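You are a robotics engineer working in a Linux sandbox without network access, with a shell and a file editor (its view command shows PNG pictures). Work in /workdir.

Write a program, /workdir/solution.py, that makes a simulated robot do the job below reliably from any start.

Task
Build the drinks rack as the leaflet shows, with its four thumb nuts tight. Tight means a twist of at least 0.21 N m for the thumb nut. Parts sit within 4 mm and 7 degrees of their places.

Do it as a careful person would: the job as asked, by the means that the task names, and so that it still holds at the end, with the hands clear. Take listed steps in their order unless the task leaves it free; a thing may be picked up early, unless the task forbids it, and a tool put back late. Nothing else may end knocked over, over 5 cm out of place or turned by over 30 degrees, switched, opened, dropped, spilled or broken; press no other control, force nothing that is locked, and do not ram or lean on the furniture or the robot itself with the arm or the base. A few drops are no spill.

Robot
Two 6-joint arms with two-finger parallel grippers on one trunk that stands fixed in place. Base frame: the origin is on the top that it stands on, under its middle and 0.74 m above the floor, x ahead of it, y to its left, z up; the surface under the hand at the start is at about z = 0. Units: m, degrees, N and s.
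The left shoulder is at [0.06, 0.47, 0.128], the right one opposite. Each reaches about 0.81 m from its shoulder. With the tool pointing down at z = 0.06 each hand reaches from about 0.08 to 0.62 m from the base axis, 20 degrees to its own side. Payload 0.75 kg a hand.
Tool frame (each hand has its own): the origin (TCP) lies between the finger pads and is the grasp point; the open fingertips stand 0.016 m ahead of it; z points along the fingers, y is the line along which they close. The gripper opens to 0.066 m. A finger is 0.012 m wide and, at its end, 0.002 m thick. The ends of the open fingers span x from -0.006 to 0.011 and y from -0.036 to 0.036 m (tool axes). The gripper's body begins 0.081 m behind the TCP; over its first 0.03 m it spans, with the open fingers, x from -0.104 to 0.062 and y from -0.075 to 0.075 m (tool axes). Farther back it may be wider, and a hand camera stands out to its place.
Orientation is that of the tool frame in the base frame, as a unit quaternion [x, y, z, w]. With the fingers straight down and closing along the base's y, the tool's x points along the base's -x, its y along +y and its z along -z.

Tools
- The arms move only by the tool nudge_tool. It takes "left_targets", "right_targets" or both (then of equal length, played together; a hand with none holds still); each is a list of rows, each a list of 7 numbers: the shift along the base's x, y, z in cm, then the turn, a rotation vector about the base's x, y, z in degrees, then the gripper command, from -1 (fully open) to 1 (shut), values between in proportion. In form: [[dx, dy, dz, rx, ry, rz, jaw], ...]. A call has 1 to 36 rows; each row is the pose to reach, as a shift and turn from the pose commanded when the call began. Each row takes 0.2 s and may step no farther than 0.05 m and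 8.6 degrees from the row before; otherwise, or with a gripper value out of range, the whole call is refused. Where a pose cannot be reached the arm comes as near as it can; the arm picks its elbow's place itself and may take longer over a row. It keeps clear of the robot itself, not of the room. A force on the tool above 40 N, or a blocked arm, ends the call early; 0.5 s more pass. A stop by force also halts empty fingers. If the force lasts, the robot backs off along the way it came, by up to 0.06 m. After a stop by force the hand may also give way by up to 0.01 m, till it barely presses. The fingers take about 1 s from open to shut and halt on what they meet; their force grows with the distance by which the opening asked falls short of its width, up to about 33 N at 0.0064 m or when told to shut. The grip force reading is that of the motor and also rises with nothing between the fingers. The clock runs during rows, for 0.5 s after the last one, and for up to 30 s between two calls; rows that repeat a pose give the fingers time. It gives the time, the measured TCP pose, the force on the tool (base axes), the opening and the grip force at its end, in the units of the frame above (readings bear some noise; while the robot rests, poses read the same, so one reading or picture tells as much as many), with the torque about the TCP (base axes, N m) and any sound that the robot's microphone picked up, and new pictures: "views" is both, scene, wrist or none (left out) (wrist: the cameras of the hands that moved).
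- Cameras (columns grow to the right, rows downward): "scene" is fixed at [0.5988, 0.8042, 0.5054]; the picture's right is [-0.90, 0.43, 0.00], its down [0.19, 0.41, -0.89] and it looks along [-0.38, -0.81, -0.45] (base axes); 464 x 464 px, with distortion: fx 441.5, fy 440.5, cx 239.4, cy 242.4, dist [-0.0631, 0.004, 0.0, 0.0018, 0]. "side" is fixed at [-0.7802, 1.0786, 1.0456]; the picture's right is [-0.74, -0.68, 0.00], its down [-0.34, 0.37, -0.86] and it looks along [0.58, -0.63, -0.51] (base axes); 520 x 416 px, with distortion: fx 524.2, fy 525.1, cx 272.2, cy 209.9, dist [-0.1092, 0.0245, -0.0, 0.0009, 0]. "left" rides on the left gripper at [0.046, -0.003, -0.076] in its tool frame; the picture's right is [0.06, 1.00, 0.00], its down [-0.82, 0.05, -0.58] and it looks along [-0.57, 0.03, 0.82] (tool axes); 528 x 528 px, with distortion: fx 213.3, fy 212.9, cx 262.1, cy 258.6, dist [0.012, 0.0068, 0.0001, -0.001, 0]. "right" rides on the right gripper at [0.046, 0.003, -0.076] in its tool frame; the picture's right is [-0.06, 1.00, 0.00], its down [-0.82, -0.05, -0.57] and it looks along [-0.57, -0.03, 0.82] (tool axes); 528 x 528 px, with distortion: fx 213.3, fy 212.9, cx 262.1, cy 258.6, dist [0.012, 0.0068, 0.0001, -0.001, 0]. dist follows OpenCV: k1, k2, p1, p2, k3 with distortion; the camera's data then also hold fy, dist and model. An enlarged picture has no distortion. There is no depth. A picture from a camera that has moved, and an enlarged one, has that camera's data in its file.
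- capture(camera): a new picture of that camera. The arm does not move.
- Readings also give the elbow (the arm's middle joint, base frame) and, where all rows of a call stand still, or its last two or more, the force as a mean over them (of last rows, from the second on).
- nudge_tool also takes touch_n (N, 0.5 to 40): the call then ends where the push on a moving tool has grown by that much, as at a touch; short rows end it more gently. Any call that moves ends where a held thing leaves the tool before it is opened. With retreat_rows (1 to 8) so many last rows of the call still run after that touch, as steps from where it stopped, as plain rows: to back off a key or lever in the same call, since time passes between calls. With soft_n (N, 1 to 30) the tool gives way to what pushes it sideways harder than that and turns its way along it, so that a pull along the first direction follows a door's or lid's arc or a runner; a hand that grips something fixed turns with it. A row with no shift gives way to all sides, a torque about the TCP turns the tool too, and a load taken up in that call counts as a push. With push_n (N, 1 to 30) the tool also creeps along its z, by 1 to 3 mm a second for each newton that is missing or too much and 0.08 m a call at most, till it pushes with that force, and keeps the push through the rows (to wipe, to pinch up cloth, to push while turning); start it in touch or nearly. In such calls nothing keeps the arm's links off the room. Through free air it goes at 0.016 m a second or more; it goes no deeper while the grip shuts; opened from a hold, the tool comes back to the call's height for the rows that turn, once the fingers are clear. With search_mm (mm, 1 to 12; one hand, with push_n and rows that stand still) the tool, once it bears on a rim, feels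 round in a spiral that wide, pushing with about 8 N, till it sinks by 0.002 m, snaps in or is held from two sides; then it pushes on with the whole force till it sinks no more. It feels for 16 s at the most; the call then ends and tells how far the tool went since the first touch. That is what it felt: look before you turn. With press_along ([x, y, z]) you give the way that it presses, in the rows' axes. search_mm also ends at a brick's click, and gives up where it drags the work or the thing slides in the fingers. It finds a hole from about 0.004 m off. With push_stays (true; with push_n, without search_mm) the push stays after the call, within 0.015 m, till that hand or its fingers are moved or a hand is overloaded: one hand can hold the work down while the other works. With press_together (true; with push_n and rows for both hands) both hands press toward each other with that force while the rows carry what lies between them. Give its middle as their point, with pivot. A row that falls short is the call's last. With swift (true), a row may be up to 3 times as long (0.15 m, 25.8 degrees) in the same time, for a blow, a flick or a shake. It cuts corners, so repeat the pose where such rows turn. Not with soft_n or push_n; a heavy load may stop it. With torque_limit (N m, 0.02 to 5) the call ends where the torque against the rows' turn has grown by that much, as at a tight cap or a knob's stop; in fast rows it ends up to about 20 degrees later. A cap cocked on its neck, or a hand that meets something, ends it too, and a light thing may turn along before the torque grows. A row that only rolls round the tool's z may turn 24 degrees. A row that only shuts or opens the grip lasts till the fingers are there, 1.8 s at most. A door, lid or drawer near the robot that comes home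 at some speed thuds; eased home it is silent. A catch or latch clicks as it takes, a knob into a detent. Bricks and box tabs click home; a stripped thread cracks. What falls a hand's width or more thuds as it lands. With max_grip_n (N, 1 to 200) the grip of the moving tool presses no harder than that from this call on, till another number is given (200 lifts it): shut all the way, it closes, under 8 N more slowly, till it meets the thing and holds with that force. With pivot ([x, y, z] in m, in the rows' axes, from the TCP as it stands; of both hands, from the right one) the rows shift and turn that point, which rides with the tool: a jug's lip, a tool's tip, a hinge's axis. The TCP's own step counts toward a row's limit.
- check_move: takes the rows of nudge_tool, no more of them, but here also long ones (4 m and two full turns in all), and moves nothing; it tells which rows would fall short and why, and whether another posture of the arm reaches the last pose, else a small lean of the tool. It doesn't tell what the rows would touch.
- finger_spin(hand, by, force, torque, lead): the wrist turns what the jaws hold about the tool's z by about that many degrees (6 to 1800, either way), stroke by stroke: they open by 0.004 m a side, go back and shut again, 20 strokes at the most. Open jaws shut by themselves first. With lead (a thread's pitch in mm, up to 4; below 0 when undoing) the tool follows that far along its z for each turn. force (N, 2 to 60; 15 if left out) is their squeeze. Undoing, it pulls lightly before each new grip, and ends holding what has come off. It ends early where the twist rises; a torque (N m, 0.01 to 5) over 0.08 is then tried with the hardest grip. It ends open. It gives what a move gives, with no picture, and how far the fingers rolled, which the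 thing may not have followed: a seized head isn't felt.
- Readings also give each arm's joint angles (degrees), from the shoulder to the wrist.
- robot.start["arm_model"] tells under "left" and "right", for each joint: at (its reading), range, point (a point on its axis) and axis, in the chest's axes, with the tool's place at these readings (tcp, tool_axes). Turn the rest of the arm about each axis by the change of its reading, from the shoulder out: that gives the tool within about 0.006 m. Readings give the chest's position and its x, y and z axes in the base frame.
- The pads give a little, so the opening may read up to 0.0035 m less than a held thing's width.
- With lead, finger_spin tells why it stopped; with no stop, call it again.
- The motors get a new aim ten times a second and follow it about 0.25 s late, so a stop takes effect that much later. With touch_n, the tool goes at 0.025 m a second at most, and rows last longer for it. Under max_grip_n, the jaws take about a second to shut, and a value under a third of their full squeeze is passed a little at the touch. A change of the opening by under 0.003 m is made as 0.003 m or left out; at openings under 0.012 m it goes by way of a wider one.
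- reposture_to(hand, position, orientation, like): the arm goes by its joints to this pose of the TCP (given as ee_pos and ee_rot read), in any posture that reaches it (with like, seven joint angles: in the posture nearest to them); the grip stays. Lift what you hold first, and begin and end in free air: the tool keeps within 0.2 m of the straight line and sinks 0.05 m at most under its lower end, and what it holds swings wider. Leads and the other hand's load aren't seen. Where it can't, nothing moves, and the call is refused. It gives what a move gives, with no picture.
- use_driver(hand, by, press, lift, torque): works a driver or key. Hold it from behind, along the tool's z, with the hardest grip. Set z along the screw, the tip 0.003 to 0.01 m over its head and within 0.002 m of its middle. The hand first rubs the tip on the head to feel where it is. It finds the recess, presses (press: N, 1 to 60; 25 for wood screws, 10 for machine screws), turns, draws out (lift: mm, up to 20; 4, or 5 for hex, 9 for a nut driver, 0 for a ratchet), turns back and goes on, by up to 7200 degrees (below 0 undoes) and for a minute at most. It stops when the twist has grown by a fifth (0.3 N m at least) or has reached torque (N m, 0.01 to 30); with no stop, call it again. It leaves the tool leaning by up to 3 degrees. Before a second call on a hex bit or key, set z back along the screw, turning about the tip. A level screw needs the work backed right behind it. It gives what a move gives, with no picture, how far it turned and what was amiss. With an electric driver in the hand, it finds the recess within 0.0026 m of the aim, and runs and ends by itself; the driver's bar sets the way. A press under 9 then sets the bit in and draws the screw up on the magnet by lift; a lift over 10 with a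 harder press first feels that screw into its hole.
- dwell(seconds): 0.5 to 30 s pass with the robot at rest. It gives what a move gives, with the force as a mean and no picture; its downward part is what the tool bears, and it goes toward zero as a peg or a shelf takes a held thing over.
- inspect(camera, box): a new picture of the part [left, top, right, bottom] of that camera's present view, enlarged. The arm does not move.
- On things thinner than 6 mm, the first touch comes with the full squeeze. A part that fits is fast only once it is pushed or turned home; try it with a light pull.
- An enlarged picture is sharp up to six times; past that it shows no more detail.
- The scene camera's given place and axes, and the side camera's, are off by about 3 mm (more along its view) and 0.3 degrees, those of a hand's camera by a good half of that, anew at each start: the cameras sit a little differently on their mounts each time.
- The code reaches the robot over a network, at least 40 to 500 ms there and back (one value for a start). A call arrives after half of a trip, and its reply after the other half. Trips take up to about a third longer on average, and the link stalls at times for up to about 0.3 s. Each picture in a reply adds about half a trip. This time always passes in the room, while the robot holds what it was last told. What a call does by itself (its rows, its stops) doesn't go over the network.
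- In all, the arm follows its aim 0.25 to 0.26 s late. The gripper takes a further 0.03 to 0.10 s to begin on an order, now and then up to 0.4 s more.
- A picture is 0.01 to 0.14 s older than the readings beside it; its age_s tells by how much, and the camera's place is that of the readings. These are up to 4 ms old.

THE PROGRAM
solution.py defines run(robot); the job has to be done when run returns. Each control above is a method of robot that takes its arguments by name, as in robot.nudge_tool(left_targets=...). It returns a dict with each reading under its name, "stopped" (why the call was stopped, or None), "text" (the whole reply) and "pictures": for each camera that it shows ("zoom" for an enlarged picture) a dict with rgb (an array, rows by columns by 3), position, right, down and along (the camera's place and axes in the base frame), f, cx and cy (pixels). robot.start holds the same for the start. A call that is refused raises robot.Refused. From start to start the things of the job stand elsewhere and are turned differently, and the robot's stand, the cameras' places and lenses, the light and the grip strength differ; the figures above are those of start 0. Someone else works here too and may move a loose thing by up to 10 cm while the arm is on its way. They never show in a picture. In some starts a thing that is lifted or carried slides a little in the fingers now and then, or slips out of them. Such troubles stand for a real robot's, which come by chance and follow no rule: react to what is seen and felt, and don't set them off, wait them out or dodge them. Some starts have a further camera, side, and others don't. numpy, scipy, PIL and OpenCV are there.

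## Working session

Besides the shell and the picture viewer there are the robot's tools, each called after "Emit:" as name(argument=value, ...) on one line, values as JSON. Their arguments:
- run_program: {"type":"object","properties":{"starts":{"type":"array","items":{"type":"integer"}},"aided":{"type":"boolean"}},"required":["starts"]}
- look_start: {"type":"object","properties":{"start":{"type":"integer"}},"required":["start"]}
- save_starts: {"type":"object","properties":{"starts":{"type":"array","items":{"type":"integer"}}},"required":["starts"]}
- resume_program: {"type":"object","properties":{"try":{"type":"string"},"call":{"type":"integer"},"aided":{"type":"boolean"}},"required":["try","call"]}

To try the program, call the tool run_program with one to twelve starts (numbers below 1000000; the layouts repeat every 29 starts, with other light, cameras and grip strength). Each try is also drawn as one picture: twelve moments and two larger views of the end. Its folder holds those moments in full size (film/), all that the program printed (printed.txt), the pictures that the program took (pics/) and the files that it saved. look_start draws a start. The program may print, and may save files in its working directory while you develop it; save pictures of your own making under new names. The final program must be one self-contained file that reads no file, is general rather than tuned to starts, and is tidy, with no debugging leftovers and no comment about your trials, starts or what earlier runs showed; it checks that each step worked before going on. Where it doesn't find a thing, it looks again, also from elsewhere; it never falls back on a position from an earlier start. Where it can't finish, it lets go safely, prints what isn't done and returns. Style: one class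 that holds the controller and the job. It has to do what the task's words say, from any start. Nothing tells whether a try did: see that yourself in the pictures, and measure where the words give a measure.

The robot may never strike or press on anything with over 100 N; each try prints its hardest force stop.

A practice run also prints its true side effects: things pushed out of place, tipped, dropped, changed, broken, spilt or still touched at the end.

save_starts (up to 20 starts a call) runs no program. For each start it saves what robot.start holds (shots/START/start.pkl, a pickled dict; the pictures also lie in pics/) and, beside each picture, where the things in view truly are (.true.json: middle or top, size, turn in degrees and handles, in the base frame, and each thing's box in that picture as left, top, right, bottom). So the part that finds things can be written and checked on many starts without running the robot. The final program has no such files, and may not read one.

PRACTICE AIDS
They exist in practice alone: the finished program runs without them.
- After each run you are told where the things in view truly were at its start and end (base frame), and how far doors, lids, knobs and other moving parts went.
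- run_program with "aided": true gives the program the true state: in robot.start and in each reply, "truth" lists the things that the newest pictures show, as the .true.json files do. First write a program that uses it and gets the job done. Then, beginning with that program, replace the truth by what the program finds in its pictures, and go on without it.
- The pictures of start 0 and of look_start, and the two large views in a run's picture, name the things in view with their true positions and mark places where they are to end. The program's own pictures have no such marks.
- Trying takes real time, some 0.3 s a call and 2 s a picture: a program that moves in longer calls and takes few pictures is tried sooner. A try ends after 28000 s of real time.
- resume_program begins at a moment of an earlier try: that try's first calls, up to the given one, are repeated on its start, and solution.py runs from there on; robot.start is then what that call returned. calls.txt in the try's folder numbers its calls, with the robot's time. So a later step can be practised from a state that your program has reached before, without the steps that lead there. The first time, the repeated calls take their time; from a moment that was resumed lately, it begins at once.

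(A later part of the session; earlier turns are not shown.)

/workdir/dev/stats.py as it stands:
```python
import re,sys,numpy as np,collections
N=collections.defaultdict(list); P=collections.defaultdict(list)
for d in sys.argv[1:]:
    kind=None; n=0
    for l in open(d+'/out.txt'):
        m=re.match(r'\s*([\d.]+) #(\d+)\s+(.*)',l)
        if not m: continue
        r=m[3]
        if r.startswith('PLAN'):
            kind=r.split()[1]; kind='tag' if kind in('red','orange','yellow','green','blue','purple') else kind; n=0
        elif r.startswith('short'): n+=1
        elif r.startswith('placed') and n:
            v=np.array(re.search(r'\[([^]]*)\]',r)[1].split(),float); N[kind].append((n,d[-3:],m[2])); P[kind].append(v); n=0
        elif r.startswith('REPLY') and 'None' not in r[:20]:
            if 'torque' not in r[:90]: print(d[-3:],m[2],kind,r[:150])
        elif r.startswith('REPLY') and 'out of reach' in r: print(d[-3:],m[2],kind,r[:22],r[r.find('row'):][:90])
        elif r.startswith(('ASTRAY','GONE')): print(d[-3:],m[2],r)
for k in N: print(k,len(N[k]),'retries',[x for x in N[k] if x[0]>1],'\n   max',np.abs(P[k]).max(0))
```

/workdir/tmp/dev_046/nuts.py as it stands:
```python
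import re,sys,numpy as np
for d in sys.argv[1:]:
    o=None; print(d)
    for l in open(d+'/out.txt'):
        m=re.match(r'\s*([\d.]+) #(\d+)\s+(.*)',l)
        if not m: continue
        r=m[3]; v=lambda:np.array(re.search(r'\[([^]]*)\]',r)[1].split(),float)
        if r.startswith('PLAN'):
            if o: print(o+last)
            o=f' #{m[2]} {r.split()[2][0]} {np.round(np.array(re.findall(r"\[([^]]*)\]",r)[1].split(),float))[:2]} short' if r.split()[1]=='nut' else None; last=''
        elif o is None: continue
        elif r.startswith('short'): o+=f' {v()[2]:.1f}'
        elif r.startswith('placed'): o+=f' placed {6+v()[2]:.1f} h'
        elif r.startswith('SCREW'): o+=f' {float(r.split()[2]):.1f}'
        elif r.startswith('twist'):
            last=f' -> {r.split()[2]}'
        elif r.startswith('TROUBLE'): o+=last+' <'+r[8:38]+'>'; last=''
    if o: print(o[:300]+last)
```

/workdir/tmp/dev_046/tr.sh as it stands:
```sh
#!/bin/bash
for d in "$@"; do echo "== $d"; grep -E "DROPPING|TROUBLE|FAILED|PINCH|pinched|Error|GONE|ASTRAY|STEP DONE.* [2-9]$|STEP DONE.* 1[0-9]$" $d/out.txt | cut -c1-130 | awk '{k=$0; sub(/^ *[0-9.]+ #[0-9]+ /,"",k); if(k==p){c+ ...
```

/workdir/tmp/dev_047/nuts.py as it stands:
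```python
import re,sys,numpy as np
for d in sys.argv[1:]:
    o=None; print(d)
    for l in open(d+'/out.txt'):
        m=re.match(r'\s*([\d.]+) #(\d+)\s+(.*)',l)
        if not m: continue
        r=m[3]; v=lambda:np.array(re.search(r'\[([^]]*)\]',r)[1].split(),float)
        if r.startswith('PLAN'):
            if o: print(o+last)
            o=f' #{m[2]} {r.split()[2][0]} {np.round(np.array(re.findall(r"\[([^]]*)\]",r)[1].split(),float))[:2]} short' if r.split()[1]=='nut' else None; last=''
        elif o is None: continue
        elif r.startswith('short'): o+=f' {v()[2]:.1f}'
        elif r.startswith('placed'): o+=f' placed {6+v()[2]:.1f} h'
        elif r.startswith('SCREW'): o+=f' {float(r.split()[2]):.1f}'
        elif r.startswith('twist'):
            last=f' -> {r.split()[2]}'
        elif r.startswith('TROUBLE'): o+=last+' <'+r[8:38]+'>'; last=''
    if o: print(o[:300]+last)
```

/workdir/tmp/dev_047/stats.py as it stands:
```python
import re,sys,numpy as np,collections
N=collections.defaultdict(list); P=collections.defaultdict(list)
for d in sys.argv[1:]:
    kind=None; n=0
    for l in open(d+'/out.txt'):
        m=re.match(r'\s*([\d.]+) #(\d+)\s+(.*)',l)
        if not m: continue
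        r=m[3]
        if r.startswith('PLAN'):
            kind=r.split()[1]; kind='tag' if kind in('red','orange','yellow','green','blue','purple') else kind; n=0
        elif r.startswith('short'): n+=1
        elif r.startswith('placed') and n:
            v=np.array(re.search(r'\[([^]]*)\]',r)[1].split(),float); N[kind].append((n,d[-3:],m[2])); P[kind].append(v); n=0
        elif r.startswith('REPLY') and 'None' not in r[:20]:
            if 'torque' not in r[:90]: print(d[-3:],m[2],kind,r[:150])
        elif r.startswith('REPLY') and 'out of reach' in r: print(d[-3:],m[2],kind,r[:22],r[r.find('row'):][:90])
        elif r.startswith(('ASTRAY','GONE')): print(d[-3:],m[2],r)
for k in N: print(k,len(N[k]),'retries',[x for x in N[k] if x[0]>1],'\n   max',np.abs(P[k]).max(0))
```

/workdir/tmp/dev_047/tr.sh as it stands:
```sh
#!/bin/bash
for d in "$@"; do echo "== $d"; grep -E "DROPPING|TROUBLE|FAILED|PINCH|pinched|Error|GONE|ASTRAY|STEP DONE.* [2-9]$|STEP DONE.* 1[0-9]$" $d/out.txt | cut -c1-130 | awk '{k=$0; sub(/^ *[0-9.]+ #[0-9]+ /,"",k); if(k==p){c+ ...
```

Emit:
run_program(starts=[118,119,120,121,122,123,124,125,126,127,128,137])

```text
start 118: the program ran to its end; ended at 2289 s after 1525 calls; force stops 0; side effects: none; picture: runs/048_start118/film.png
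truly, at the start (base frame, m): upper deck middle [0.372, 0.295, 0.015], turned -2.0 degrees; rack post middle [0.495, -0.253, 0.091], turned -90.0 degrees; bay divider middle [0.295, -0.262, 0.033], turned -90.0 degrees; rack post middle [0.495, -0.311, 0.091], turned -90.0 degrees; bay divider middle [0.295, -0.314, 0.033], turned -90.0 degrees; rack post middle [0.495, -0.369, 0.091], turned -90.0 degrees; bay divider middle [0.295, -0.366, 0.033], turned -90.0 degrees; rack post middle [0.495, -0.427, 0.091], turned -90.0 degrees; bay divider middle [0.295, -0.418, 0.033], turned -90.0 degrees; red bay tag middle [0.181, -0.188, 0.015], turned 141.0 degrees; orange bay tag middle [0.121, -0.029, 0.015], turned 97.0 degrees; yellow bay tag middle [0.482, 0.014, 0.015], turned -10.0 degrees; green bay tag middle [0.088, 0.069, 0.015], turned -104.0 degrees; purple bay tag middle [0.477, -0.046, 0.015], turned -103.0 degrees; drinks sign middle [0.405, -0.34, 0.038], turned -90.0 degrees; thumb nut middle [0.313, 0.486, 0.008], turned -110.0 degrees
truly, at the end (base frame, m): upper deck middle [0.36, -0.014, 0.169], turned -90.0 degrees; rack post middle [0.416, 0.13, 0.101], turned -2.0 degrees; bay divider middle [0.363, 0.029, 0.197], turned 90.0 degrees; rack post middle [0.304, -0.16, 0.101], turned -2.0 degrees; bay divider middle [0.362, -0.057, 0.197], turned -90.0 degrees; rack post middle [0.304, 0.13, 0.101], turned -1.0 degrees; bay divider middle [0.362, -0.057, 0.043], turned -90.0 degrees; rack post middle [0.416, -0.16, 0.101], turned -91.0 degrees; bay divider middle [0.362, 0.028, 0.043], turned -90.0 degrees; red bay tag middle [0.298, 0.072, 0.187], turned 90.0 degrees; orange bay tag middle [0.298, -0.014, 0.187], turned 90.0 degrees; yellow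 bay tag middle [0.298, -0.1, 0.187], turned -90.0 degrees; green bay tag middle [0.297, 0.071, 0.033], turned -90.0 degrees; purple bay tag middle [0.297, -0.101, 0.033], turned -90.0 degrees; drinks sign middle [0.422, -0.014, 0.202], turned -90.0 degrees; thumb nut middle [0.416, 0.13, 0.179], turned 159.0 degrees
The rack is built.

start 119: the program ran to its end; ended at 2154 s after 1339 calls; force stops 0; side effects: none; picture: runs/048_start119/film.png
truly, at the start (base frame, m): upper deck middle [0.304, 0.227, 0.015], turned -4.0 degrees; rack post middle [0.445, -0.303, 0.091], turned -90.0 degrees; bay divider middle [0.245, -0.312, 0.033], turned -90.0 degrees; rack post middle [0.445, -0.361, 0.091], turned -90.0 degrees; bay divider middle [0.245, -0.364, 0.033], turned -90.0 degrees; rack post middle [0.445, -0.419, 0.091], turned -90.0 degrees; bay divider middle [0.245, -0.416, 0.033], turned -90.0 degrees; rack post middle [0.445, -0.477, 0.091], turned -90.0 degrees; bay divider middle [0.245, -0.468, 0.033], turned -90.0 degrees; red bay tag middle [0.447, -0.065, 0.015], turned 143.0 degrees; orange bay tag middle [0.138, -0.15, 0.015], turned -175.0 degrees; yellow bay tag middle [0.322, 0.354, 0.015], turned -46.0 degrees; green bay tag middle [0.141, 0.044, 0.015], turned -127.0 degrees; blue bay tag middle [0.431, -0.173, 0.015], turned -177.0 degrees; purple bay tag middle [0.114, -0.203, 0.015], turned -31.0 degrees; drinks sign middle [0.355, -0.39, 0.038], turned -90.0 degrees
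truly, at the end (base frame, m): upper deck middle [0.311, -0.064, 0.169], turned -90.0 degrees; rack post middle [0.254, -0.209, 0.101], turned -1.0 degrees; bay divider middle [0.313, -0.107, 0.197], turned -90.0 degrees; rack post middle [0.366, -0.209, 0.101], turned -90.0 degrees; bay divider middle [0.312, -0.021, 0.197], turned -90.0 degrees; rack post middle [0.254, 0.08, 0.101], turned -2.0 degrees; bay divider middle [0.313, -0.107, 0.043], turned -90.0 degrees; rack post middle [0.366, 0.08, 0.101], turned -2.0 degrees; bay divider middle [0.312, -0.022, 0.043], turned -90.0 degrees; red bay tag middle [0.248, 0.021, 0.187], turned -90.0 degrees; orange bay tag middle [0.248, -0.065, 0.187], turned 90.0 degrees; yellow bay tag middle [0.248, -0.15, 0.187], turned -90.0 degrees; green bay tag middle [0.247, 0.021, 0.033], turned -90.0 degrees; blue bay tag middle [0.248, -0.064, 0.033], turned -90.0 degrees; purple bay tag middle [0.247, -0.15, 0.033], turned -90.0 degrees; drinks sign middle [0.374, -0.065, 0.202], turned -90.0 degrees
The rack is built.

start 120: the program ran to its end; ended at 2504 s after 1337 calls; force stops 0; side effects: none; picture: runs/048_start120/film.png
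truly, at the start (base frame, m): upper deck middle [0.353, 0.272, 0.015], turned -4.0 degrees; rack post middle [0.495, -0.253, 0.091], turned -90.0 degrees; bay divider middle [0.295, -0.262, 0.033], turned -90.0 degrees; rack post middle [0.495, -0.311, 0.091], turned -90.0 degrees; bay divider middle [0.295, -0.314, 0.033], turned -90.0 degrees; rack post middle [0.495, -0.369, 0.091], turned -90.0 degrees; bay divider middle [0.295, -0.366, 0.033], turned -90.0 degrees; rack post middle [0.495, -0.427, 0.091], turned -90.0 degrees; bay divider middle [0.295, -0.418, 0.033], turned -90.0 degrees; red bay tag middle [0.133, -0.203, 0.015], turned -81.0 degrees; orange bay tag middle [0.22, -0.144, 0.015], turned 162.0 degrees; yellow bay tag middle [0.179, -0.031, 0.015], turned 132.0 degrees; green bay tag middle [0.289, 0.4, 0.015], turned -67.0 degrees; blue bay tag middle [0.479, -0.178, 0.015], turned -22.0 degrees; purple bay tag middle [0.243, 0.006, 0.015], turned 82.0 degrees; drinks sign middle [0.405, -0.34, 0.038], turned -90.0 degrees
truly, at the end (base frame, m): upper deck middle [0.36, -0.014, 0.169], turned -90.0 degrees; rack post middle [0.304, 0.13, 0.101], turned -2.0 degrees; bay divider middle [0.362, 0.029, 0.197], turned 89.0 degrees; rack post middle [0.416, 0.13, 0.101], turned 88.0 degrees; bay divider middle [0.361, -0.057, 0.197], turned -90.0 degrees; rack post middle [0.303, -0.16, 0.101], turned -2.0 degrees; bay divider middle [0.362, -0.057, 0.043], turned -90.0 degrees; rack post middle [0.416, -0.16, 0.101], turned -90.0 degrees; bay divider middle [0.362, 0.028, 0.043], turned -90.0 degrees; red bay tag middle [0.298, 0.073, 0.187], turned -91.0 degrees; orange bay tag middle [0.296, -0.014, 0.187], turned -90.0 degrees; yellow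 bay tag middle [0.296, -0.099, 0.187], turned 89.0 degrees; green bay tag middle [0.297, 0.072, 0.033], turned -90.0 degrees; blue bay tag middle [0.296, -0.015, 0.033], turned 90.0 degrees; purple bay tag middle [0.296, -0.101, 0.033], turned 90.0 degrees; drinks sign middle [0.424, -0.015, 0.202], turned -90.0 degrees
The rack is built.

start 121: the program ran to its end; ended at 2224 s after 1430 calls; force stops 0; side effects: none; picture: runs/048_start121/film.png
truly, at the start (base frame, m): upper deck middle [0.343, 0.265, 0.015], turned -3.0 degrees; rack post middle [0.495, -0.253, 0.091], turned -90.0 degrees; bay divider middle [0.295, -0.262, 0.033], turned -90.0 degrees; rack post middle [0.495, -0.311, 0.091], turned -90.0 degrees; bay divider middle [0.295, -0.314, 0.033], turned -90.0 degrees; rack post middle [0.495, -0.369, 0.091], turned -90.0 degrees; bay divider middle [0.295, -0.366, 0.033], turned -90.0 degrees; rack post middle [0.495, -0.427, 0.091], turned -90.0 degrees; bay divider middle [0.295, -0.418, 0.033], turned -90.0 degrees; red bay tag middle [0.13, -0.367, 0.015], turned 141.0 degrees; orange bay tag middle [0.129, -0.119, 0.015], turned -174.0 degrees; yellow bay tag middle [0.182, -0.012, 0.015], turned -79.0 degrees; green bay tag middle [0.495, 0.018, 0.015], turned 72.0 degrees; blue bay tag middle [0.203, -0.066, 0.015], turned -97.0 degrees; purple bay tag middle [0.471, -0.049, 0.015], turned -130.0 degrees; drinks sign middle [0.405, -0.34, 0.038], turned -90.0 degrees
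truly, at the end (base frame, m): upper deck middle [0.361, -0.015, 0.169], turned -90.0 degrees; rack post middle [0.416, 0.13, 0.101], turned -1.0 degrees; bay divider middle [0.362, 0.029, 0.197], turned 90.0 degrees; rack post middle [0.304, -0.159, 0.101], turned -2.0 degrees; bay divider middle [0.363, -0.058, 0.197], turned -90.0 degrees; rack post middle [0.305, 0.13, 0.101], turned 0.0 degrees; bay divider middle [0.362, -0.058, 0.043], turned -90.0 degrees; rack post middle [0.416, -0.159, 0.101], turned -90.0 degrees; bay divider middle [0.362, 0.028, 0.043], turned -90.0 degrees; red bay tag middle [0.297, 0.071, 0.187], turned -90.0 degrees; orange bay tag middle [0.298, -0.015, 0.187], turned -90.0 degrees; yellow bay tag middle [0.298, -0.101, 0.187], turned -90.0 degrees; green bay tag middle [0.297, 0.071, 0.033], turned 90.0 degrees; blue bay tag middle [0.297, -0.014, 0.033], turned -90.0 degrees; purple bay tag middle [0.297, -0.101, 0.033], turned -90.0 degrees; drinks sign middle [0.425, -0.015, 0.202], turned -90.0 degrees
Trying again: the nut is not where it was.
Trying again: the hand was stopped on its way.
The rack is built.

start 122: the program ran to its end; ended at 2305 s after 1429 calls; force stops 0; side effects: none; picture: runs/048_start122/film.png
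truly, at the start (base frame, m): upper deck middle [0.394, 0.258, 0.015], turned 5.0 degrees; rack post middle [0.445, -0.303, 0.091], turned -90.0 degrees; bay divider middle [0.245, -0.312, 0.033], turned -90.0 degrees; rack post middle [0.445, -0.361, 0.091], turned -90.0 degrees; bay divider middle [0.245, -0.364, 0.033], turned -90.0 degrees; rack post middle [0.445, -0.419, 0.091], turned -90.0 degrees; bay divider middle [0.245, -0.416, 0.033], turned -90.0 degrees; rack post middle [0.445, -0.477, 0.091], turned -90.0 degrees; bay divider middle [0.245, -0.468, 0.033], turned -90.0 degrees; red bay tag middle [0.174, 0.041, 0.015], turned -33.0 degrees; orange bay tag middle [0.023, -0.262, 0.015], turned -31.0 degrees; yellow bay tag middle [0.055, 0.353, 0.015], turned -31.0 degrees; green bay tag middle [0.124, -0.106, 0.015], turned 133.0 degrees; blue bay tag middle [0.182, -0.232, 0.015], turned -138.0 degrees; purple bay tag middle [0.201, -0.08, 0.015], turned 58.0 degrees; drinks sign middle [0.355, -0.39, 0.038], turned -90.0 degrees
truly, at the end (base frame, m): upper deck middle [0.31, -0.066, 0.169], turned -90.0 degrees; rack post middle [0.366, 0.08, 0.101], turned -2.0 degrees; bay divider middle [0.312, -0.109, 0.197], turned -89.0 degrees; rack post middle [0.254, -0.21, 0.101], turned -2.0 degrees; bay divider middle [0.312, -0.023, 0.197], turned -89.0 degrees; rack post middle [0.365, -0.209, 0.101], turned -90.0 degrees; bay divider middle [0.311, -0.108, 0.043], turned -90.0 degrees; rack post middle [0.254, 0.08, 0.101], turned -2.0 degrees; bay divider middle [0.312, -0.022, 0.043], turned -90.0 degrees; red bay tag middle [0.246, 0.02, 0.187], turned 90.0 degrees; orange bay tag middle [0.246, -0.066, 0.187], turned -90.0 degrees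; yellow bay tag middle [0.247, -0.152, 0.187], turned 90.0 degrees; green bay tag middle [0.247, 0.022, 0.033], turned 90.0 degrees; blue bay tag middle [0.247, -0.064, 0.033], turned -90.0 degrees; purple bay tag middle [0.247, -0.15, 0.033], turned 90.0 degrees; drinks sign middle [0.373, -0.066, 0.202], turned -90.0 degrees
Trying again: the yellow slipped out of the fingers.
The rack is built.

start 123: the program ran to its end; ended at 2118 s after 1357 calls; force stops 0; side effects: none; picture: runs/048_start123/film.png
truly, at the start (base frame, m): upper deck middle [0.409, 0.297, 0.015], turned -1.0 degrees; rack post middle [0.495, -0.253, 0.091], turned -90.0 degrees; bay divider middle [0.295, -0.262, 0.033], turned -90.0 degrees; rack post middle [0.495, -0.311, 0.091], turned -90.0 degrees; bay divider middle [0.295, -0.314, 0.033], turned -90.0 degrees; rack post middle [0.495, -0.369, 0.091], turned -90.0 degrees; bay divider middle [0.295, -0.366, 0.033], turned -90.0 degrees; rack post middle [0.495, -0.427, 0.091], turned -90.0 degrees; bay divider middle [0.295, -0.418, 0.033], turned -90.0 degrees; red bay tag middle [0.242, 0.032, 0.015], turned 108.0 degrees; orange bay tag middle [0.193, 0.094, 0.015], turned -21.0 degrees; yellow bay tag middle [0.327, -0.206, 0.015], turned 152.0 degrees; green bay tag middle [0.16, 0.287, 0.015], turned 147.0 degrees; blue bay tag middle [0.178, -0.176, 0.015], turned -40.0 degrees; purple bay tag middle [0.119, -0.327, 0.015], turned 87.0 degrees; drinks sign middle [0.405, -0.34, 0.038], turned -90.0 degrees
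truly, at the end (base frame, m): upper deck middle [0.361, -0.014, 0.169], turned -90.0 degrees; rack post middle [0.304, -0.159, 0.101], turned -2.0 degrees; bay divider middle [0.362, 0.028, 0.197], turned 90.0 degrees; rack post middle [0.416, 0.13, 0.101], turned 89.0 degrees; bay divider middle [0.362, -0.057, 0.197], turned -90.0 degrees; rack post middle [0.304, 0.13, 0.101], turned -1.0 degrees; bay divider middle [0.362, -0.058, 0.043], turned -90.0 degrees; rack post middle [0.416, -0.16, 0.101], turned -92.0 degrees; bay divider middle [0.362, 0.028, 0.043], turned -90.0 degrees; red bay tag middle [0.298, 0.071, 0.187], turned 90.0 degrees; orange bay tag middle [0.298, -0.015, 0.187], turned 90.0 degrees; yellow bay tag middle [0.297, -0.1, 0.187], turned 90.0 degrees; blue bay tag middle [0.297, -0.015, 0.033], turned -90.0 degrees; purple bay tag middle [0.297, -0.1, 0.033], turned 90.0 degrees; drinks sign middle [0.425, -0.015, 0.202], turned -90.0 degrees; thumb nut middle [0.416, 0.13, 0.179], turned -135.0 degrees
Trying again: the red is not where it was.
The rack is built.

start 124: the program ran to its end; ended at 1997 s after 1280 calls; force stops 0; side effects: none; picture: runs/048_start124/film.png
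truly, at the start (base frame, m): upper deck middle [0.37, 0.292, 0.015], turned 1.0 degrees; rack post middle [0.495, -0.253, 0.091], turned -90.0 degrees; bay divider middle [0.295, -0.262, 0.033], turned -90.0 degrees; rack post middle [0.495, -0.311, 0.091], turned -90.0 degrees; bay divider middle [0.295, -0.314, 0.033], turned -90.0 degrees; rack post middle [0.495, -0.369, 0.091], turned -90.0 degrees; bay divider middle [0.295, -0.366, 0.033], turned -90.0 degrees; rack post middle [0.495, -0.427, 0.091], turned -90.0 degrees; bay divider middle [0.295, -0.418, 0.033], turned -90.0 degrees; red bay tag middle [0.132, -0.097, 0.015], turned 118.0 degrees; orange bay tag middle [0.171, -0.043, 0.015], turned -118.0 degrees; yellow bay tag middle [0.234, 0.104, 0.015], turned -52.0 degrees; green bay tag middle [0.201, 0.434, 0.015], turned 31.0 degrees; blue bay tag middle [0.223, -0.124, 0.015], turned 162.0 degrees; purple bay tag middle [0.233, -0.038, 0.015], turned 121.0 degrees; drinks sign middle [0.405, -0.34, 0.038], turned -90.0 degrees
truly, at the end (base frame, m): upper deck middle [0.36, -0.014, 0.169], turned -90.0 degrees; rack post middle [0.416, 0.13, 0.101], turned -2.0 degrees; bay divider middle [0.362, 0.029, 0.197], turned 90.0 degrees; rack post middle [0.304, 0.13, 0.101], turned -2.0 degrees; bay divider middle [0.362, -0.055, 0.197], turned -90.0 degrees; rack post middle [0.304, -0.16, 0.101], turned -2.0 degrees; bay divider middle [0.361, -0.058, 0.043], turned -90.0 degrees; rack post middle [0.416, -0.16, 0.101], turned -91.0 degrees; bay divider middle [0.362, 0.028, 0.043], turned -90.0 degrees; red bay tag middle [0.297, 0.071, 0.187], turned 90.0 degrees; orange bay tag middle [0.298, -0.014, 0.187], turned -90.0 degrees;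 yellow bay tag middle [0.297, -0.1, 0.187], turned 90.0 degrees; green bay tag middle [0.297, 0.071, 0.033], turned -90.0 degrees; blue bay tag middle [0.297, -0.015, 0.033], turned -90.0 degrees; purple bay tag middle [0.297, -0.101, 0.033], turned 90.0 degrees; drinks sign middle [0.424, -0.014, 0.202], turned -90.0 degrees
Trying again: the nut is not where it was.
The rack is built.

start 125: the program ran to its end; ended at 2431 s after 1350 calls; force stops 0; side effects: none; picture: runs/048_start125/film.png
truly, at the start (base frame, m): upper deck middle [0.365, 0.28, 0.015], turned 0.0 degrees; rack post middle [0.495, -0.253, 0.091], turned -90.0 degrees; bay divider middle [0.295, -0.262, 0.033], turned -90.0 degrees; rack post middle [0.495, -0.311, 0.091], turned -90.0 degrees; bay divider middle [0.295, -0.314, 0.033], turned -90.0 degrees; rack post middle [0.495, -0.369, 0.091], turned -90.0 degrees; bay divider middle [0.295, -0.366, 0.033], turned -90.0 degrees; rack post middle [0.495, -0.427, 0.091], turned -90.0 degrees; bay divider middle [0.295, -0.418, 0.033], turned -90.0 degrees; red bay tag middle [0.143, -0.034, 0.015], turned -9.0 degrees; orange bay tag middle [0.482, 0.065, 0.015], turned -86.0 degrees; yellow bay tag middle [0.244, 0.066, 0.015], turned -88.0 degrees; green bay tag middle [0.37, 0.5, 0.015], turned -166.0 degrees; blue bay tag middle [0.505, -0.076, 0.015], turned 164.0 degrees; purple bay tag middle [0.113, -0.293, 0.015], turned 117.0 degrees; drinks sign middle [0.405, -0.34, 0.038], turned -90.0 degrees
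truly, at the end (base frame, m): upper deck middle [0.361, -0.014, 0.169], turned -90.0 degrees; rack post middle [0.304, 0.13, 0.101], turned -1.0 degrees; bay divider middle [0.363, 0.029, 0.197], turned 90.0 degrees; rack post middle [0.416, 0.13, 0.101], turned 89.0 degrees; bay divider middle [0.363, -0.057, 0.197], turned -90.0 degrees; rack post middle [0.304, -0.16, 0.101], turned -2.0 degrees; bay divider middle [0.361, -0.058, 0.043], turned -90.0 degrees; rack post middle [0.415, -0.159, 0.101], turned -91.0 degrees; bay divider middle [0.361, 0.028, 0.043], turned -90.0 degrees; red bay tag middle [0.298, 0.072, 0.187], turned -90.0 degrees; orange bay tag middle [0.298, -0.014, 0.187], turned 90.0 degrees; yellow bay tag middle [0.298, -0.099, 0.187], turned -90.0 degrees; green bay tag middle [0.297, 0.071, 0.033], turned 90.0 degrees; blue bay tag middle [0.297, -0.015, 0.033], turned -90.0 degrees; purple bay tag middle [0.297, -0.101, 0.033], turned 90.0 degrees; drinks sign middle [0.425, -0.015, 0.202], turned -90.0 degrees
The rack is built.

start 126: the program ran to its end; ended at 2227 s after 1407 calls; force stops 0; side effects: none; picture: runs/048_start126/film.png
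truly, at the start (base frame, m): upper deck middle [0.407, 0.307, 0.015], turned -3.0 degrees; rack post middle [0.495, -0.253, 0.091], turned -90.0 degrees; bay divider middle [0.295, -0.262, 0.033], turned -90.0 degrees; rack post middle [0.495, -0.311, 0.091], turned -90.0 degrees; bay divider middle [0.295, -0.314, 0.033], turned -90.0 degrees; rack post middle [0.495, -0.369, 0.091], turned -90.0 degrees; bay divider middle [0.295, -0.366, 0.033], turned -90.0 degrees; rack post middle [0.495, -0.427, 0.091], turned -90.0 degrees; bay divider middle [0.295, -0.418, 0.033], turned -90.0 degrees; red bay tag middle [0.042, 0.147, 0.015], turned -38.0 degrees; orange bay tag middle [0.147, -0.269, 0.015], turned 58.0 degrees; yellow bay tag middle [0.477, 0.148, 0.015], turned -104.0 degrees; green bay tag middle [0.16, 0.094, 0.015], turned 83.0 degrees; blue bay tag middle [0.112, -0.062, 0.015], turned -41.0 degrees; purple bay tag middle [0.194, -0.223, 0.015], turned 161.0 degrees; drinks sign middle [0.405, -0.34, 0.038], turned -90.0 degrees
truly, at the end (base frame, m): upper deck middle [0.361, -0.014, 0.169], turned -90.0 degrees; rack post middle [0.416, 0.13, 0.101], turned -1.0 degrees; bay divider middle [0.363, 0.029, 0.197], turned 90.0 degrees; rack post middle [0.304, -0.16, 0.101], turned 88.0 degrees; bay divider middle [0.363, -0.059, 0.197], turned -90.0 degrees; rack post middle [0.304, 0.13, 0.101], turned -1.0 degrees; bay divider middle [0.362, -0.057, 0.043], turned -90.0 degrees; rack post middle [0.416, -0.16, 0.101], turned -92.0 degrees; bay divider middle [0.362, 0.028, 0.043], turned -90.0 degrees; red bay tag middle [0.298, 0.072, 0.187], turned -90.0 degrees; orange bay tag middle [0.298, -0.014, 0.187], turned 90.0 degrees;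 yellow bay tag middle [0.298, -0.1, 0.187], turned -90.0 degrees; green bay tag middle [0.297, 0.071, 0.033], turned 90.0 degrees; blue bay tag middle [0.297, -0.015, 0.033], turned -90.0 degrees; purple bay tag middle [0.297, -0.101, 0.033], turned -90.0 degrees; drinks sign middle [0.425, -0.015, 0.202], turned -90.0 degrees
Trying again: the post slipped out of the fingers.
Trying again: the nut is not where it was.
The rack is built.

start 127: the program ran to its end; ended at 2213 s after 1390 calls; force stops 0; side effects: none; picture: runs/048_start127/film.png
truly, at the start (base frame, m): upper deck middle [0.314, 0.234, 0.015], turned 1.0 degrees; rack post middle [0.445, -0.303, 0.091], turned -90.0 degrees; bay divider middle [0.245, -0.312, 0.033], turned -90.0 degrees; rack post middle [0.445, -0.361, 0.091], turned -90.0 degrees; bay divider middle [0.245, -0.364, 0.033], turned -90.0 degrees; rack post middle [0.445, -0.419, 0.091], turned -90.0 degrees; bay divider middle [0.245, -0.416, 0.033], turned -90.0 degrees; rack post middle [0.445, -0.477, 0.091], turned -90.0 degrees; bay divider middle [0.245, -0.468, 0.033], turned -90.0 degrees; red bay tag middle [0.184, -0.026, 0.015], turned 22.0 degrees; orange bay tag middle [0.444, 0.123, 0.015], turned 0.0 degrees; yellow bay tag middle [0.19, 0.078, 0.015], turned 81.0 degrees; green bay tag middle [0.182, -0.169, 0.015], turned 104.0 degrees; blue bay tag middle [0.007, -0.09, 0.015], turned 58.0 degrees; purple bay tag middle [0.102, -0.269, 0.015], turned -107.0 degrees; drinks sign middle [0.355, -0.39, 0.038], turned -90.0 degrees
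truly, at the end (base frame, m): upper deck middle [0.31, -0.065, 0.169], turned -90.0 degrees; rack post middle [0.254, -0.21, 0.101], turned -2.0 degrees; bay divider middle [0.312, -0.105, 0.197], turned -90.0 degrees; rack post middle [0.366, -0.21, 0.101], turned -90.0 degrees; bay divider middle [0.312, -0.022, 0.197], turned -90.0 degrees; rack post middle [0.255, 0.081, 0.101], turned 0.0 degrees; bay divider middle [0.311, -0.108, 0.043], turned -90.0 degrees; rack post middle [0.366, 0.08, 0.101], turned 0.0 degrees; bay divider middle [0.312, -0.022, 0.043], turned -90.0 degrees; red bay tag middle [0.247, 0.022, 0.187], turned -90.0 degrees; orange bay tag middle [0.247, -0.065, 0.187], turned -90.0 degrees; yellow bay tag middle [0.248, -0.151, 0.187], turned -90.0 degrees; green bay tag middle [0.247, 0.021, 0.033], turned 90.0 degrees; blue bay tag middle [0.246, -0.065, 0.033], turned 90.0 degrees; purple bay tag middle [0.246, -0.151, 0.033], turned -90.0 degrees; drinks sign middle [0.377, -0.065, 0.202], turned -90.0 degrees
Trying again: the nut has tipped in the fingers.
The rack is built.

start 128: the program ran to its end; ended at 2318 s after 1458 calls; force stops 0; side effects: none; picture: runs/048_start128/film.png
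truly, at the start (base frame, m): upper deck middle [0.405, 0.313, 0.015], turned 10.0 degrees; rack post middle [0.495, -0.253, 0.091], turned -90.0 degrees; bay divider middle [0.295, -0.262, 0.033], turned -90.0 degrees; rack post middle [0.495, -0.311, 0.091], turned -90.0 degrees; bay divider middle [0.295, -0.314, 0.033], turned -90.0 degrees; rack post middle [0.495, -0.369, 0.091], turned -90.0 degrees; bay divider middle [0.295, -0.366, 0.033], turned -90.0 degrees; rack post middle [0.495, -0.427, 0.091], turned -90.0 degrees; bay divider middle [0.295, -0.418, 0.033], turned -90.0 degrees; red bay tag middle [0.134, -0.17, 0.015], turned -29.0 degrees; orange bay tag middle [0.083, -0.266, 0.015], turned -31.0 degrees; yellow bay tag middle [0.192, -0.117, 0.015], turned -161.0 degrees; green bay tag middle [0.191, 0.067, 0.015], turned -177.0 degrees; blue bay tag middle [0.157, -0.255, 0.015], turned -98.0 degrees; purple bay tag middle [0.199, 0.108, 0.015], turned 75.0 degrees; drinks sign middle [0.405, -0.34, 0.038], turned -90.0 degrees
truly, at the end (base frame, m): upper deck middle [0.361, -0.015, 0.169], turned -90.0 degrees; rack post middle [0.304, -0.16, 0.101], turned -2.0 degrees; bay divider middle [0.362, 0.028, 0.197], turned 90.0 degrees; rack post middle [0.416, 0.13, 0.101], turned 88.0 degrees; bay divider middle [0.362, -0.059, 0.197], turned -90.0 degrees; rack post middle [0.304, 0.13, 0.101], turned -2.0 degrees; bay divider middle [0.362, -0.057, 0.043], turned -90.0 degrees; rack post middle [0.416, -0.16, 0.101], turned -92.0 degrees; bay divider middle [0.362, 0.029, 0.043], turned -90.0 degrees; red bay tag middle [0.298, 0.07, 0.187], turned -90.0 degrees; orange bay tag middle [0.298, -0.016, 0.187], turned -90.0 degrees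; yellow bay tag middle [0.297, -0.102, 0.187], turned 90.0 degrees; green bay tag middle [0.297, 0.072, 0.033], turned 90.0 degrees; blue bay tag middle [0.297, -0.014, 0.033], turned -90.0 degrees; purple bay tag middle [0.297, -0.101, 0.033], turned 90.0 degrees; drinks sign middle [0.425, -0.015, 0.202], turned -90.0 degrees
Trying again: the deck slipped out of the fingers.
The rack is built.

start 137: the program ran to its end; ended at 2706 s after 1369 calls; force stops 0; side effects: none; picture: runs/048_start137/film.png
truly, at the start (base frame, m): upper deck middle [0.365, 0.23, 0.015], turned 0.0 degrees; rack post middle [0.495, -0.303, 0.091], turned -90.0 degrees; bay divider middle [0.295, -0.312, 0.033], turned -90.0 degrees; rack post middle [0.495, -0.361, 0.091], turned -90.0 degrees; bay divider middle [0.295, -0.364, 0.033], turned -90.0 degrees; rack post middle [0.495, -0.419, 0.091], turned -90.0 degrees; bay divider middle [0.295, -0.416, 0.033], turned -90.0 degrees; rack post middle [0.495, -0.477, 0.091], turned -90.0 degrees; bay divider middle [0.295, -0.468, 0.033], turned -90.0 degrees; red bay tag middle [0.218, -0.373, 0.015], turned 120.0 degrees; orange bay tag middle [0.075, -0.148, 0.015], turned 147.0 degrees; yellow bay tag middle [0.215, 0.121, 0.015], turned -29.0 degrees; green bay tag middle [0.117, 0.104, 0.015], turned 47.0 degrees; blue bay tag middle [0.093, -0.284, 0.015], turned -28.0 degrees; purple bay tag middle [0.451, -0.257, 0.015], turned 42.0 degrees; drinks sign middle [0.405, -0.39, 0.038], turned -90.0 degrees
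truly, at the end (base frame, m): upper deck middle [0.361, -0.063, 0.169], turned -90.0 degrees; rack post middle [0.416, 0.08, 0.101], turned -1.0 degrees; bay divider middle [0.362, -0.021, 0.197], turned -90.0 degrees; rack post middle [0.304, -0.21, 0.101], turned -92.0 degrees; bay divider middle [0.363, -0.107, 0.197], turned -90.0 degrees; rack post middle [0.416, -0.21, 0.101], turned -92.0 degrees; bay divider middle [0.362, -0.108, 0.043], turned -90.0 degrees; rack post middle [0.304, 0.081, 0.101], turned 0.0 degrees; bay divider middle [0.361, -0.022, 0.043], turned -90.0 degrees; red bay tag middle [0.297, 0.022, 0.187], turned -90.0 degrees; orange bay tag middle [0.298, -0.064, 0.187], turned 90.0 degrees; yellow bay tag middle [0.298, -0.149, 0.187], turned -90.0 degrees; green bay tag middle [0.296, 0.021, 0.033], turned 90.0 degrees; blue bay tag middle [0.297, -0.065, 0.033], turned -90.0 degrees; purple bay tag middle [0.296, -0.151, 0.033], turned -90.0 degrees; drinks sign middle [0.425, -0.064, 0.202], turned -90.0 degrees
Trying again: the deck slipped out of the fingers.
Trying again: the nut is not where it was.
Trying again: the nut slipped out of the fingers.
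The rack is built.
```

```bash
cd /workdir; python3 dev/nuts.py runs/048* | cut -c1-200; python3 dev/stats.py runs/048* | cut -c1-200; dev/tr.sh runs/048* | cut -c1-200; grep -l ODD runs/048*/out.txt; ls runs/048_start118/film
```

```text
runs/048_start118
 #519 l [418. 134.] short 1.5 placed 4.0 h 3.9 3.0 2.2 1.4 0.7 -0.3 -1.2 -2.0 -> 0.368
 #715 l [305. 133.] short -1.6 placed 4.5 h 4.4 3.4 2.9 2.1 1.1 0.5 -0.2 -1.0 -1.3 -> 0.336
 #883 l [170.  30.] short -1.3 placed 4.8 h
 #904 r [ 419. -156.] short -1.9 placed 5.0 h 4.3 3.5 2.8 2.0 1.1 0.3 -0.6 -1.4 -> 0.321
 #1094 l [170.  30.] short -1.2 placed 4.8 h
 #1121 r [ 308. -155.] short -2.2 placed 4.2 h 3.9 3.7 3.0 2.2 1.4 0.4 -0.3 -1.1 -> 0.321
runs/048_start119
 #434 l [371.  82.] short -1.9 placed 5.0 h 5.0 4.2 3.5 2.6 1.8 0.9 0.1 -0.6 -> 0.32
 #576 l [259.  82.] short -1.5 placed 4.7 h 4.8 4.2 3.5 2.5 1.9 1.0 0.2 -0.7 -1.0 -1.1 -> 0.334
 #724 l [140.  60.] short -1.5 placed 4.5 h
 #745 r [ 372. -206.] short -1.4 placed 4.0 h 4.2 3.4 2.7 1.8 1.1 0.3 -0.6 -1.3 -1.5 -> 0.315
 #911 l [140.  60.] short -1.2 placed 4.7 h
 #935 r [ 259. -206.] short -2.6 placed 3.9 h 4.2 3.4 2.6 1.6 1.1 0.3 -0.6 -1.6 -> 0.336
runs/048_start120
 #411 l [412. 131.] short 3.4 -2.4 placed 4.2 h 4.0 3.3 2.6 1.7 0.8 0.1 -0.7 -1.6 -> 0.313
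 #584 l [300. 132.] short -1.2 placed 4.8 h 4.9 4.3 3.4 2.5 1.9 1.1 0.2 -0.5 -> 0.311
 #723 l [170.  30.] short -0.8 placed 4.7 h
 #744 r [ 412. -160.] short -2.5 placed 4.6 h 4.4 3.4 2.8 2.0 1.1 0.1 -0.7 -1.4 -1.8 -> 0.34
 #930 l [170.  30.] short -1.1 placed 4.7 h
 #954 r [ 297. -159.] short -1.1 placed 3.8 h 4.0 3.3 2.5 1.7 0.9 0.0 -0.9 -1.6 -> 0.342
runs/048_start121
 #440 l [416. 128.] short <the nut is not where it was>
 #448 l [415. 129.] short 2.2 placed 4.2 h 4.4 3.6 2.9 2.1 1.1 0.3 -0.5 -1.3 -> 0.321
 #629 l [303. 128.] short -1.5 placed 4.6 h 4.8 4.0 3.3 2.6 1.9 1.1 0.1 -0.7 -1.1 -1.1 -> 0.35
 #810 r [ 417. -162.] short -1.9 placed 4.8 h 4.7 4.0 3.0 2.3 1.4 0.7 -0.1 -0.9 -1.1 -1.2 -> 0.32
 #981 l [110.  -0.] short -1.0 placed 5.1 h
 #1005 r [ 304. -160.] short -1.0 placed 4.8 h 4.8 3.9 3.3 2.4 1.8 0.9 0.1 -0.8 -> 0.341
runs/048_start122
 #412 l [365.  74.] short -2.3 placed 3.5 h 3.4 2.8 2.3 1.4 0.6 -0.1 -0.9 -1.7 -> 0.367
 #589 l [253.  75.] short -0.7 placed 4.3 h 4.3 3.5 2.6 1.9 1.3 0.4 -0.5 -1.3 -> 0.312
 #766 l [110.  -0.] short -0.8 placed 4.7 h
 #787 r [ 362. -217.] short -0.5 placed 5.0 h 4.9 4.0 3.0 2.1 1.3 0.5 -0.4 -1.0 -1.5 -> 0.365
 #953 l [110.  -0.] short -1.3 placed 4.8 h
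 #976 r [ 248. -214.] short -1.8 placed 4.2 h 4.2 3.6 2.7 1.9 1.3 0.3 -0.4 -1.3 -1.9 -> 0.324
runs/048_start123
 #233 l [170.  -0.] short -1.3 placed 4.8 h
 #428 l [415. 136.] short -2.5 placed 3.9 h 4.2 3.4 2.6 1.9 1.2 0.4 -0.6 -1.3 -> 0.331
 #604 l [303. 135.] short -1.2 placed 4.8 h 4.6 3.9 3.1 2.4 1.2 0.7 -0.1 -0.8 -> 0.32
 #762 r [ 417. -154.] short -1.4 placed 3.4 h 3.3 2.7 1.9 1.2 0.5 -0.3 -1.2 -2.2 -> 0.331
 #941 l [170.  -0.] short -1.0 placed 4.9 h
 #964 r [ 306. -153.] short -1.8 placed 4.0 h 3.9 3.4 2.6 1.8 1.1 0.2 -0.5 -1.3 -> 0.316
runs/048_start124
 #224 l [230.  30.] short -1.3 placed 4.5 h
 #418 l [424. 130.] short -2.1 placed 4.5 h 4.5 3.9 3.0 2.3 1.4 0.5 -0.1 -1.0 -> 0.375
 #577 l [312. 129.] short -1.7 placed 4.4 h 4.3 3.7 3.0 2.2 1.4 0.7 -0.1 -1.1 -> 0.323
 #727 l [140.  -0.] short -1.8 placed 4.4 h
 #748 r [ 425. -161.] short <the nut is not where it was>
 #757 r [ 425. -161.] short -1.8 placed 5.4 h 5.2 4.2 3.3 2.4 1.5 0.8 0.0 -0.7 -0.9 -> 0.319
 #900 r [ 312. -161.] short -1.9 placed 4.3 h 4.4 3.7 2.9 2.2 1.4 0.6 -0.0 -1.2 -> 0.333
runs/048_start125
 #455 l [412. 134.] short -1.8 placed 4.5 h 4.8 3.9 3.3 2.5 1.6 0.9 0.0 -0.8 -1.0 -> 0.34
 #614 l [299. 134.] short -1.1 placed 5.0 h 5.4 4.7 3.8 2.9 2.1 1.4 0.4 -0.2 -> 0.322
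 #737 l [170.  30.] short -1.8 placed 4.4 h
 #764 r [ 414. -154.] short -2.9 placed 3.5 h 3.7 3.1 2.3 1.5 0.5 -0.3 -1.1 -1.8 -> 0.316
 #939 l [170.  30.] short -1.4 placed 4.9 h
 #966 r [ 302. -155.] short -0.4 placed 3.8 h 4.0 3.4 2.6 1.7 0.9 0.1 -0.6 -1.3 -> 0.326
runs/048_start126
 #476 l [419. 135.] short <the nut is not where it was>
 #484 l [419. 134.] short -0.7 placed 4.4 h 4.3 3.6 2.8 2.0 1.3 0.5 -0.6 -1.3 -> 0.311
 #645 l [306. 134.] short -1.1 placed 4.2 h 4.7 3.9 3.0 2.4 1.5 0.8 -0.2 -1.0 -> 0.317
 #790 l [170.  -0.] short -0.7 placed 4.7 h
 #811 r [ 423. -155.] short -0.0 placed 5.0 h 4.4 3.7 2.8 1.8 0.9 0.2 -0.7 -1.8 -> 0.312
 #989 l [170.  -0.] short -1.0 placed 4.8 h
 #1012 r [ 310. -156.] short -1.8 placed 4.0 h 4.0 3.4 2.5 1.7 1.0 0.1 -0.7 -1.5 -> 0.323
runs/048_start127
 #425 l [367.  81.] short -1.7 placed 4.9 h 4.8 4.0 3.2 2.4 1.7 0.8 0.1 -0.8 -1.2 -> 0.24
 #608 l [255.  81.] short 2.8 <the nut has tipped in the fing> 0.2 placed 5.9 h
 #640 l [256.  83.] short -1.5 placed 4.4 h 4.5 4.0 3.1 2.2 1.3 0.6 -0.3 -1.0 -1.5 -> 0.355
 #808 l [140.  30.] short -1.3 placed 4.6 h
 #830 r [ 370. -209.] short -1.9 placed 5.4 h 5.1 4.1 3.3 2.5 1.6 0.7 0.0 -1.0 -> 0.318
 #986 l [140.  30.] short -1.1 placed 4.5 h
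 #1009 r [ 261. -210.] short -2.3 placed 4.3 h 4.4 3.4 2.5 2.0 1.0 0.3 -0.6 -1.5 -> 0.328
runs/048_start128
 #455 l [418. 128.] short -2.2 placed 4.8 h 4.9 4.0 3.2 2.4 1.6 0.9 -0.1 -0.8 -1.2 -1.3 -1.4 -1.3 -> 0.195
 #650 l [305. 129.] short -1.4 placed 4.5 h 4.7 4.0 3.2 2.5 1.8 1.1 0.2 -0.5 -1.0 -0.9 -> 0.24
 #820 l [170.  -0.] short -1.1 placed 5.2 h
 #841 r [ 418. -161.] short -2.2 placed 4.6 h 4.6 3.9 3.0 2.2 1.4 0.6 -0.2 -1.1 -0.2 placed 5.4 h -> 0.342
 #1022 r [ 305. -159.] short -1.8 placed 4.6 h 4.3 3.7 2.9 2.1 1.3 0.6 -0.4 -1.2 -1.6 -> 0.315
runs/048_start137
 #447 l [415.  80.] short -2.4 placed 3.6 h 4.1 3.4 2.5 1.7 1.0 0.2 -0.7 -1.2 -> 0.341
 #608 l [304.  80.] short 0.2 placed 4.0 h 4.2 3.5 2.6 1.9 1.1 0.3 -0.4 -1.3 -> 0.33
 #770 l [170.  -0.] short 0.0 placed 4.4 h
 #791 r [ 417. -210.] short <the nut is not where it was>
 #800 r [ 417. -209.] short <the nut slipped out of the fin>
 #828 r [ 416. -210.] short -0.4 placed 4.9 h 4.9 4.1 3.1 2.5 1.7 0.8 0.1 -0.8 -> 0.34
 #966 l [170.  -0.] short -1.5 placed 4.7 h
 #989 r [ 304. -211.] short -1.9 placed 4.1 h 4.3 3.6 2.8 1.9 1.2 0.2 -0.6 -1.3 -1.7 -> 0.315
121 1279 tag REPLY right None ["rig row 1 (row 1: the arm would meet the robot's body; short by 0.003 m and 1.0 degrees)"]
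124 446 ASTRAY deck
126 354 post REPLY right stopped in row 7 (right hand): the held thing left the tool; the commanded pose is now the measured one ['heard: thud']
128 393 deck REPLY left stopped in row 5 (left hand): the held thing left the tool; the commanded pose is now the measured one []
137 387 deck REPLY left stopped in row 9 (left hand): the held thing left the tool; the commanded pose is now the measured one []
137 815 nut REPLY right stopped in row 5 (right hand): the held thing left the tool; the commanded pose is now the measured one []
tag 80 retries [(3, '118', '120'), (3, '121', '164')] 
   max [1.87 2.22 2.21 1.37 4.7  1.98]
divider 48 retries [(2, '118', '257')] 
   max [0.55 1.92 4.16 4.13 0.67 1.09]
post 48 retries [(2, '125', '338')] 
   max [0.9  1.3  1.13 0.67 0.57 0.63]
deck 13 retries [] 
   max [1.01 1.04 1.24 0.08 0.29 0.29]
nut 72 retries [(2, '120', '448'), (2, '127', '640')] 
   max [2.   1.19 2.57 1.81 1.41 0.78]
sign 12 retries [] 
   max [2.65 0.99 1.05 0.51 4.72 0.96]
== runs/048_start118
== runs/048_start119
== runs/048_start120
== runs/048_start121
 636.7 #445 TROUBLE the nut is not where it was
1985.6 #1280 TROUBLE the hand was stopped on its way
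1990.2 #1283 PINCH red right 20 0.036 12.1 [0.23 0.03 0.  ]
2000.5 #1291   pinched 0.0348 [ 0.6   1.9  -0.01  0.01 -0.06  0.06]
== runs/048_start122
2075.4 #1310 PINCH yellow left 35 0.037 15.7 [ 0.2  -0.03  0.  ]
2093.3 #1318   pinched 0.0182 [-3.57 -7.92  0.2  -1.73  0.78  0.86]
== runs/048_start123
1933.8 #1234 TROUBLE the red is not where it was
== runs/048_start124
 647.0 #446 ASTRAY deck
1164.9 #753 TROUBLE the nut is not where it was
== runs/048_start125
== runs/048_start126
 743.1 #481 TROUBLE the nut is not where it was
== runs/048_start127
 969.9 #631 TROUBLE the nut has tipped in the fingers
== runs/048_start128
1615.0 #1003 PINCH nut left 20 0.028 6.1 [ 0.11 -0.    0.  ]
1629.8 #1011   pinched 0.0269 [-2.12 -0.06  0.17  0.08  0.17  0.23]
== runs/048_start137
1553.7 #796 TROUBLE the nut is not where it was
00_0s.png
01_55s.png
02_123s.png
03_199s.png
04_319s.png
05_498s.png
06_764s.png
07_942s.png
08_1163s.png
09_1431s.png
10_1857s.png
11_2289s.png
```

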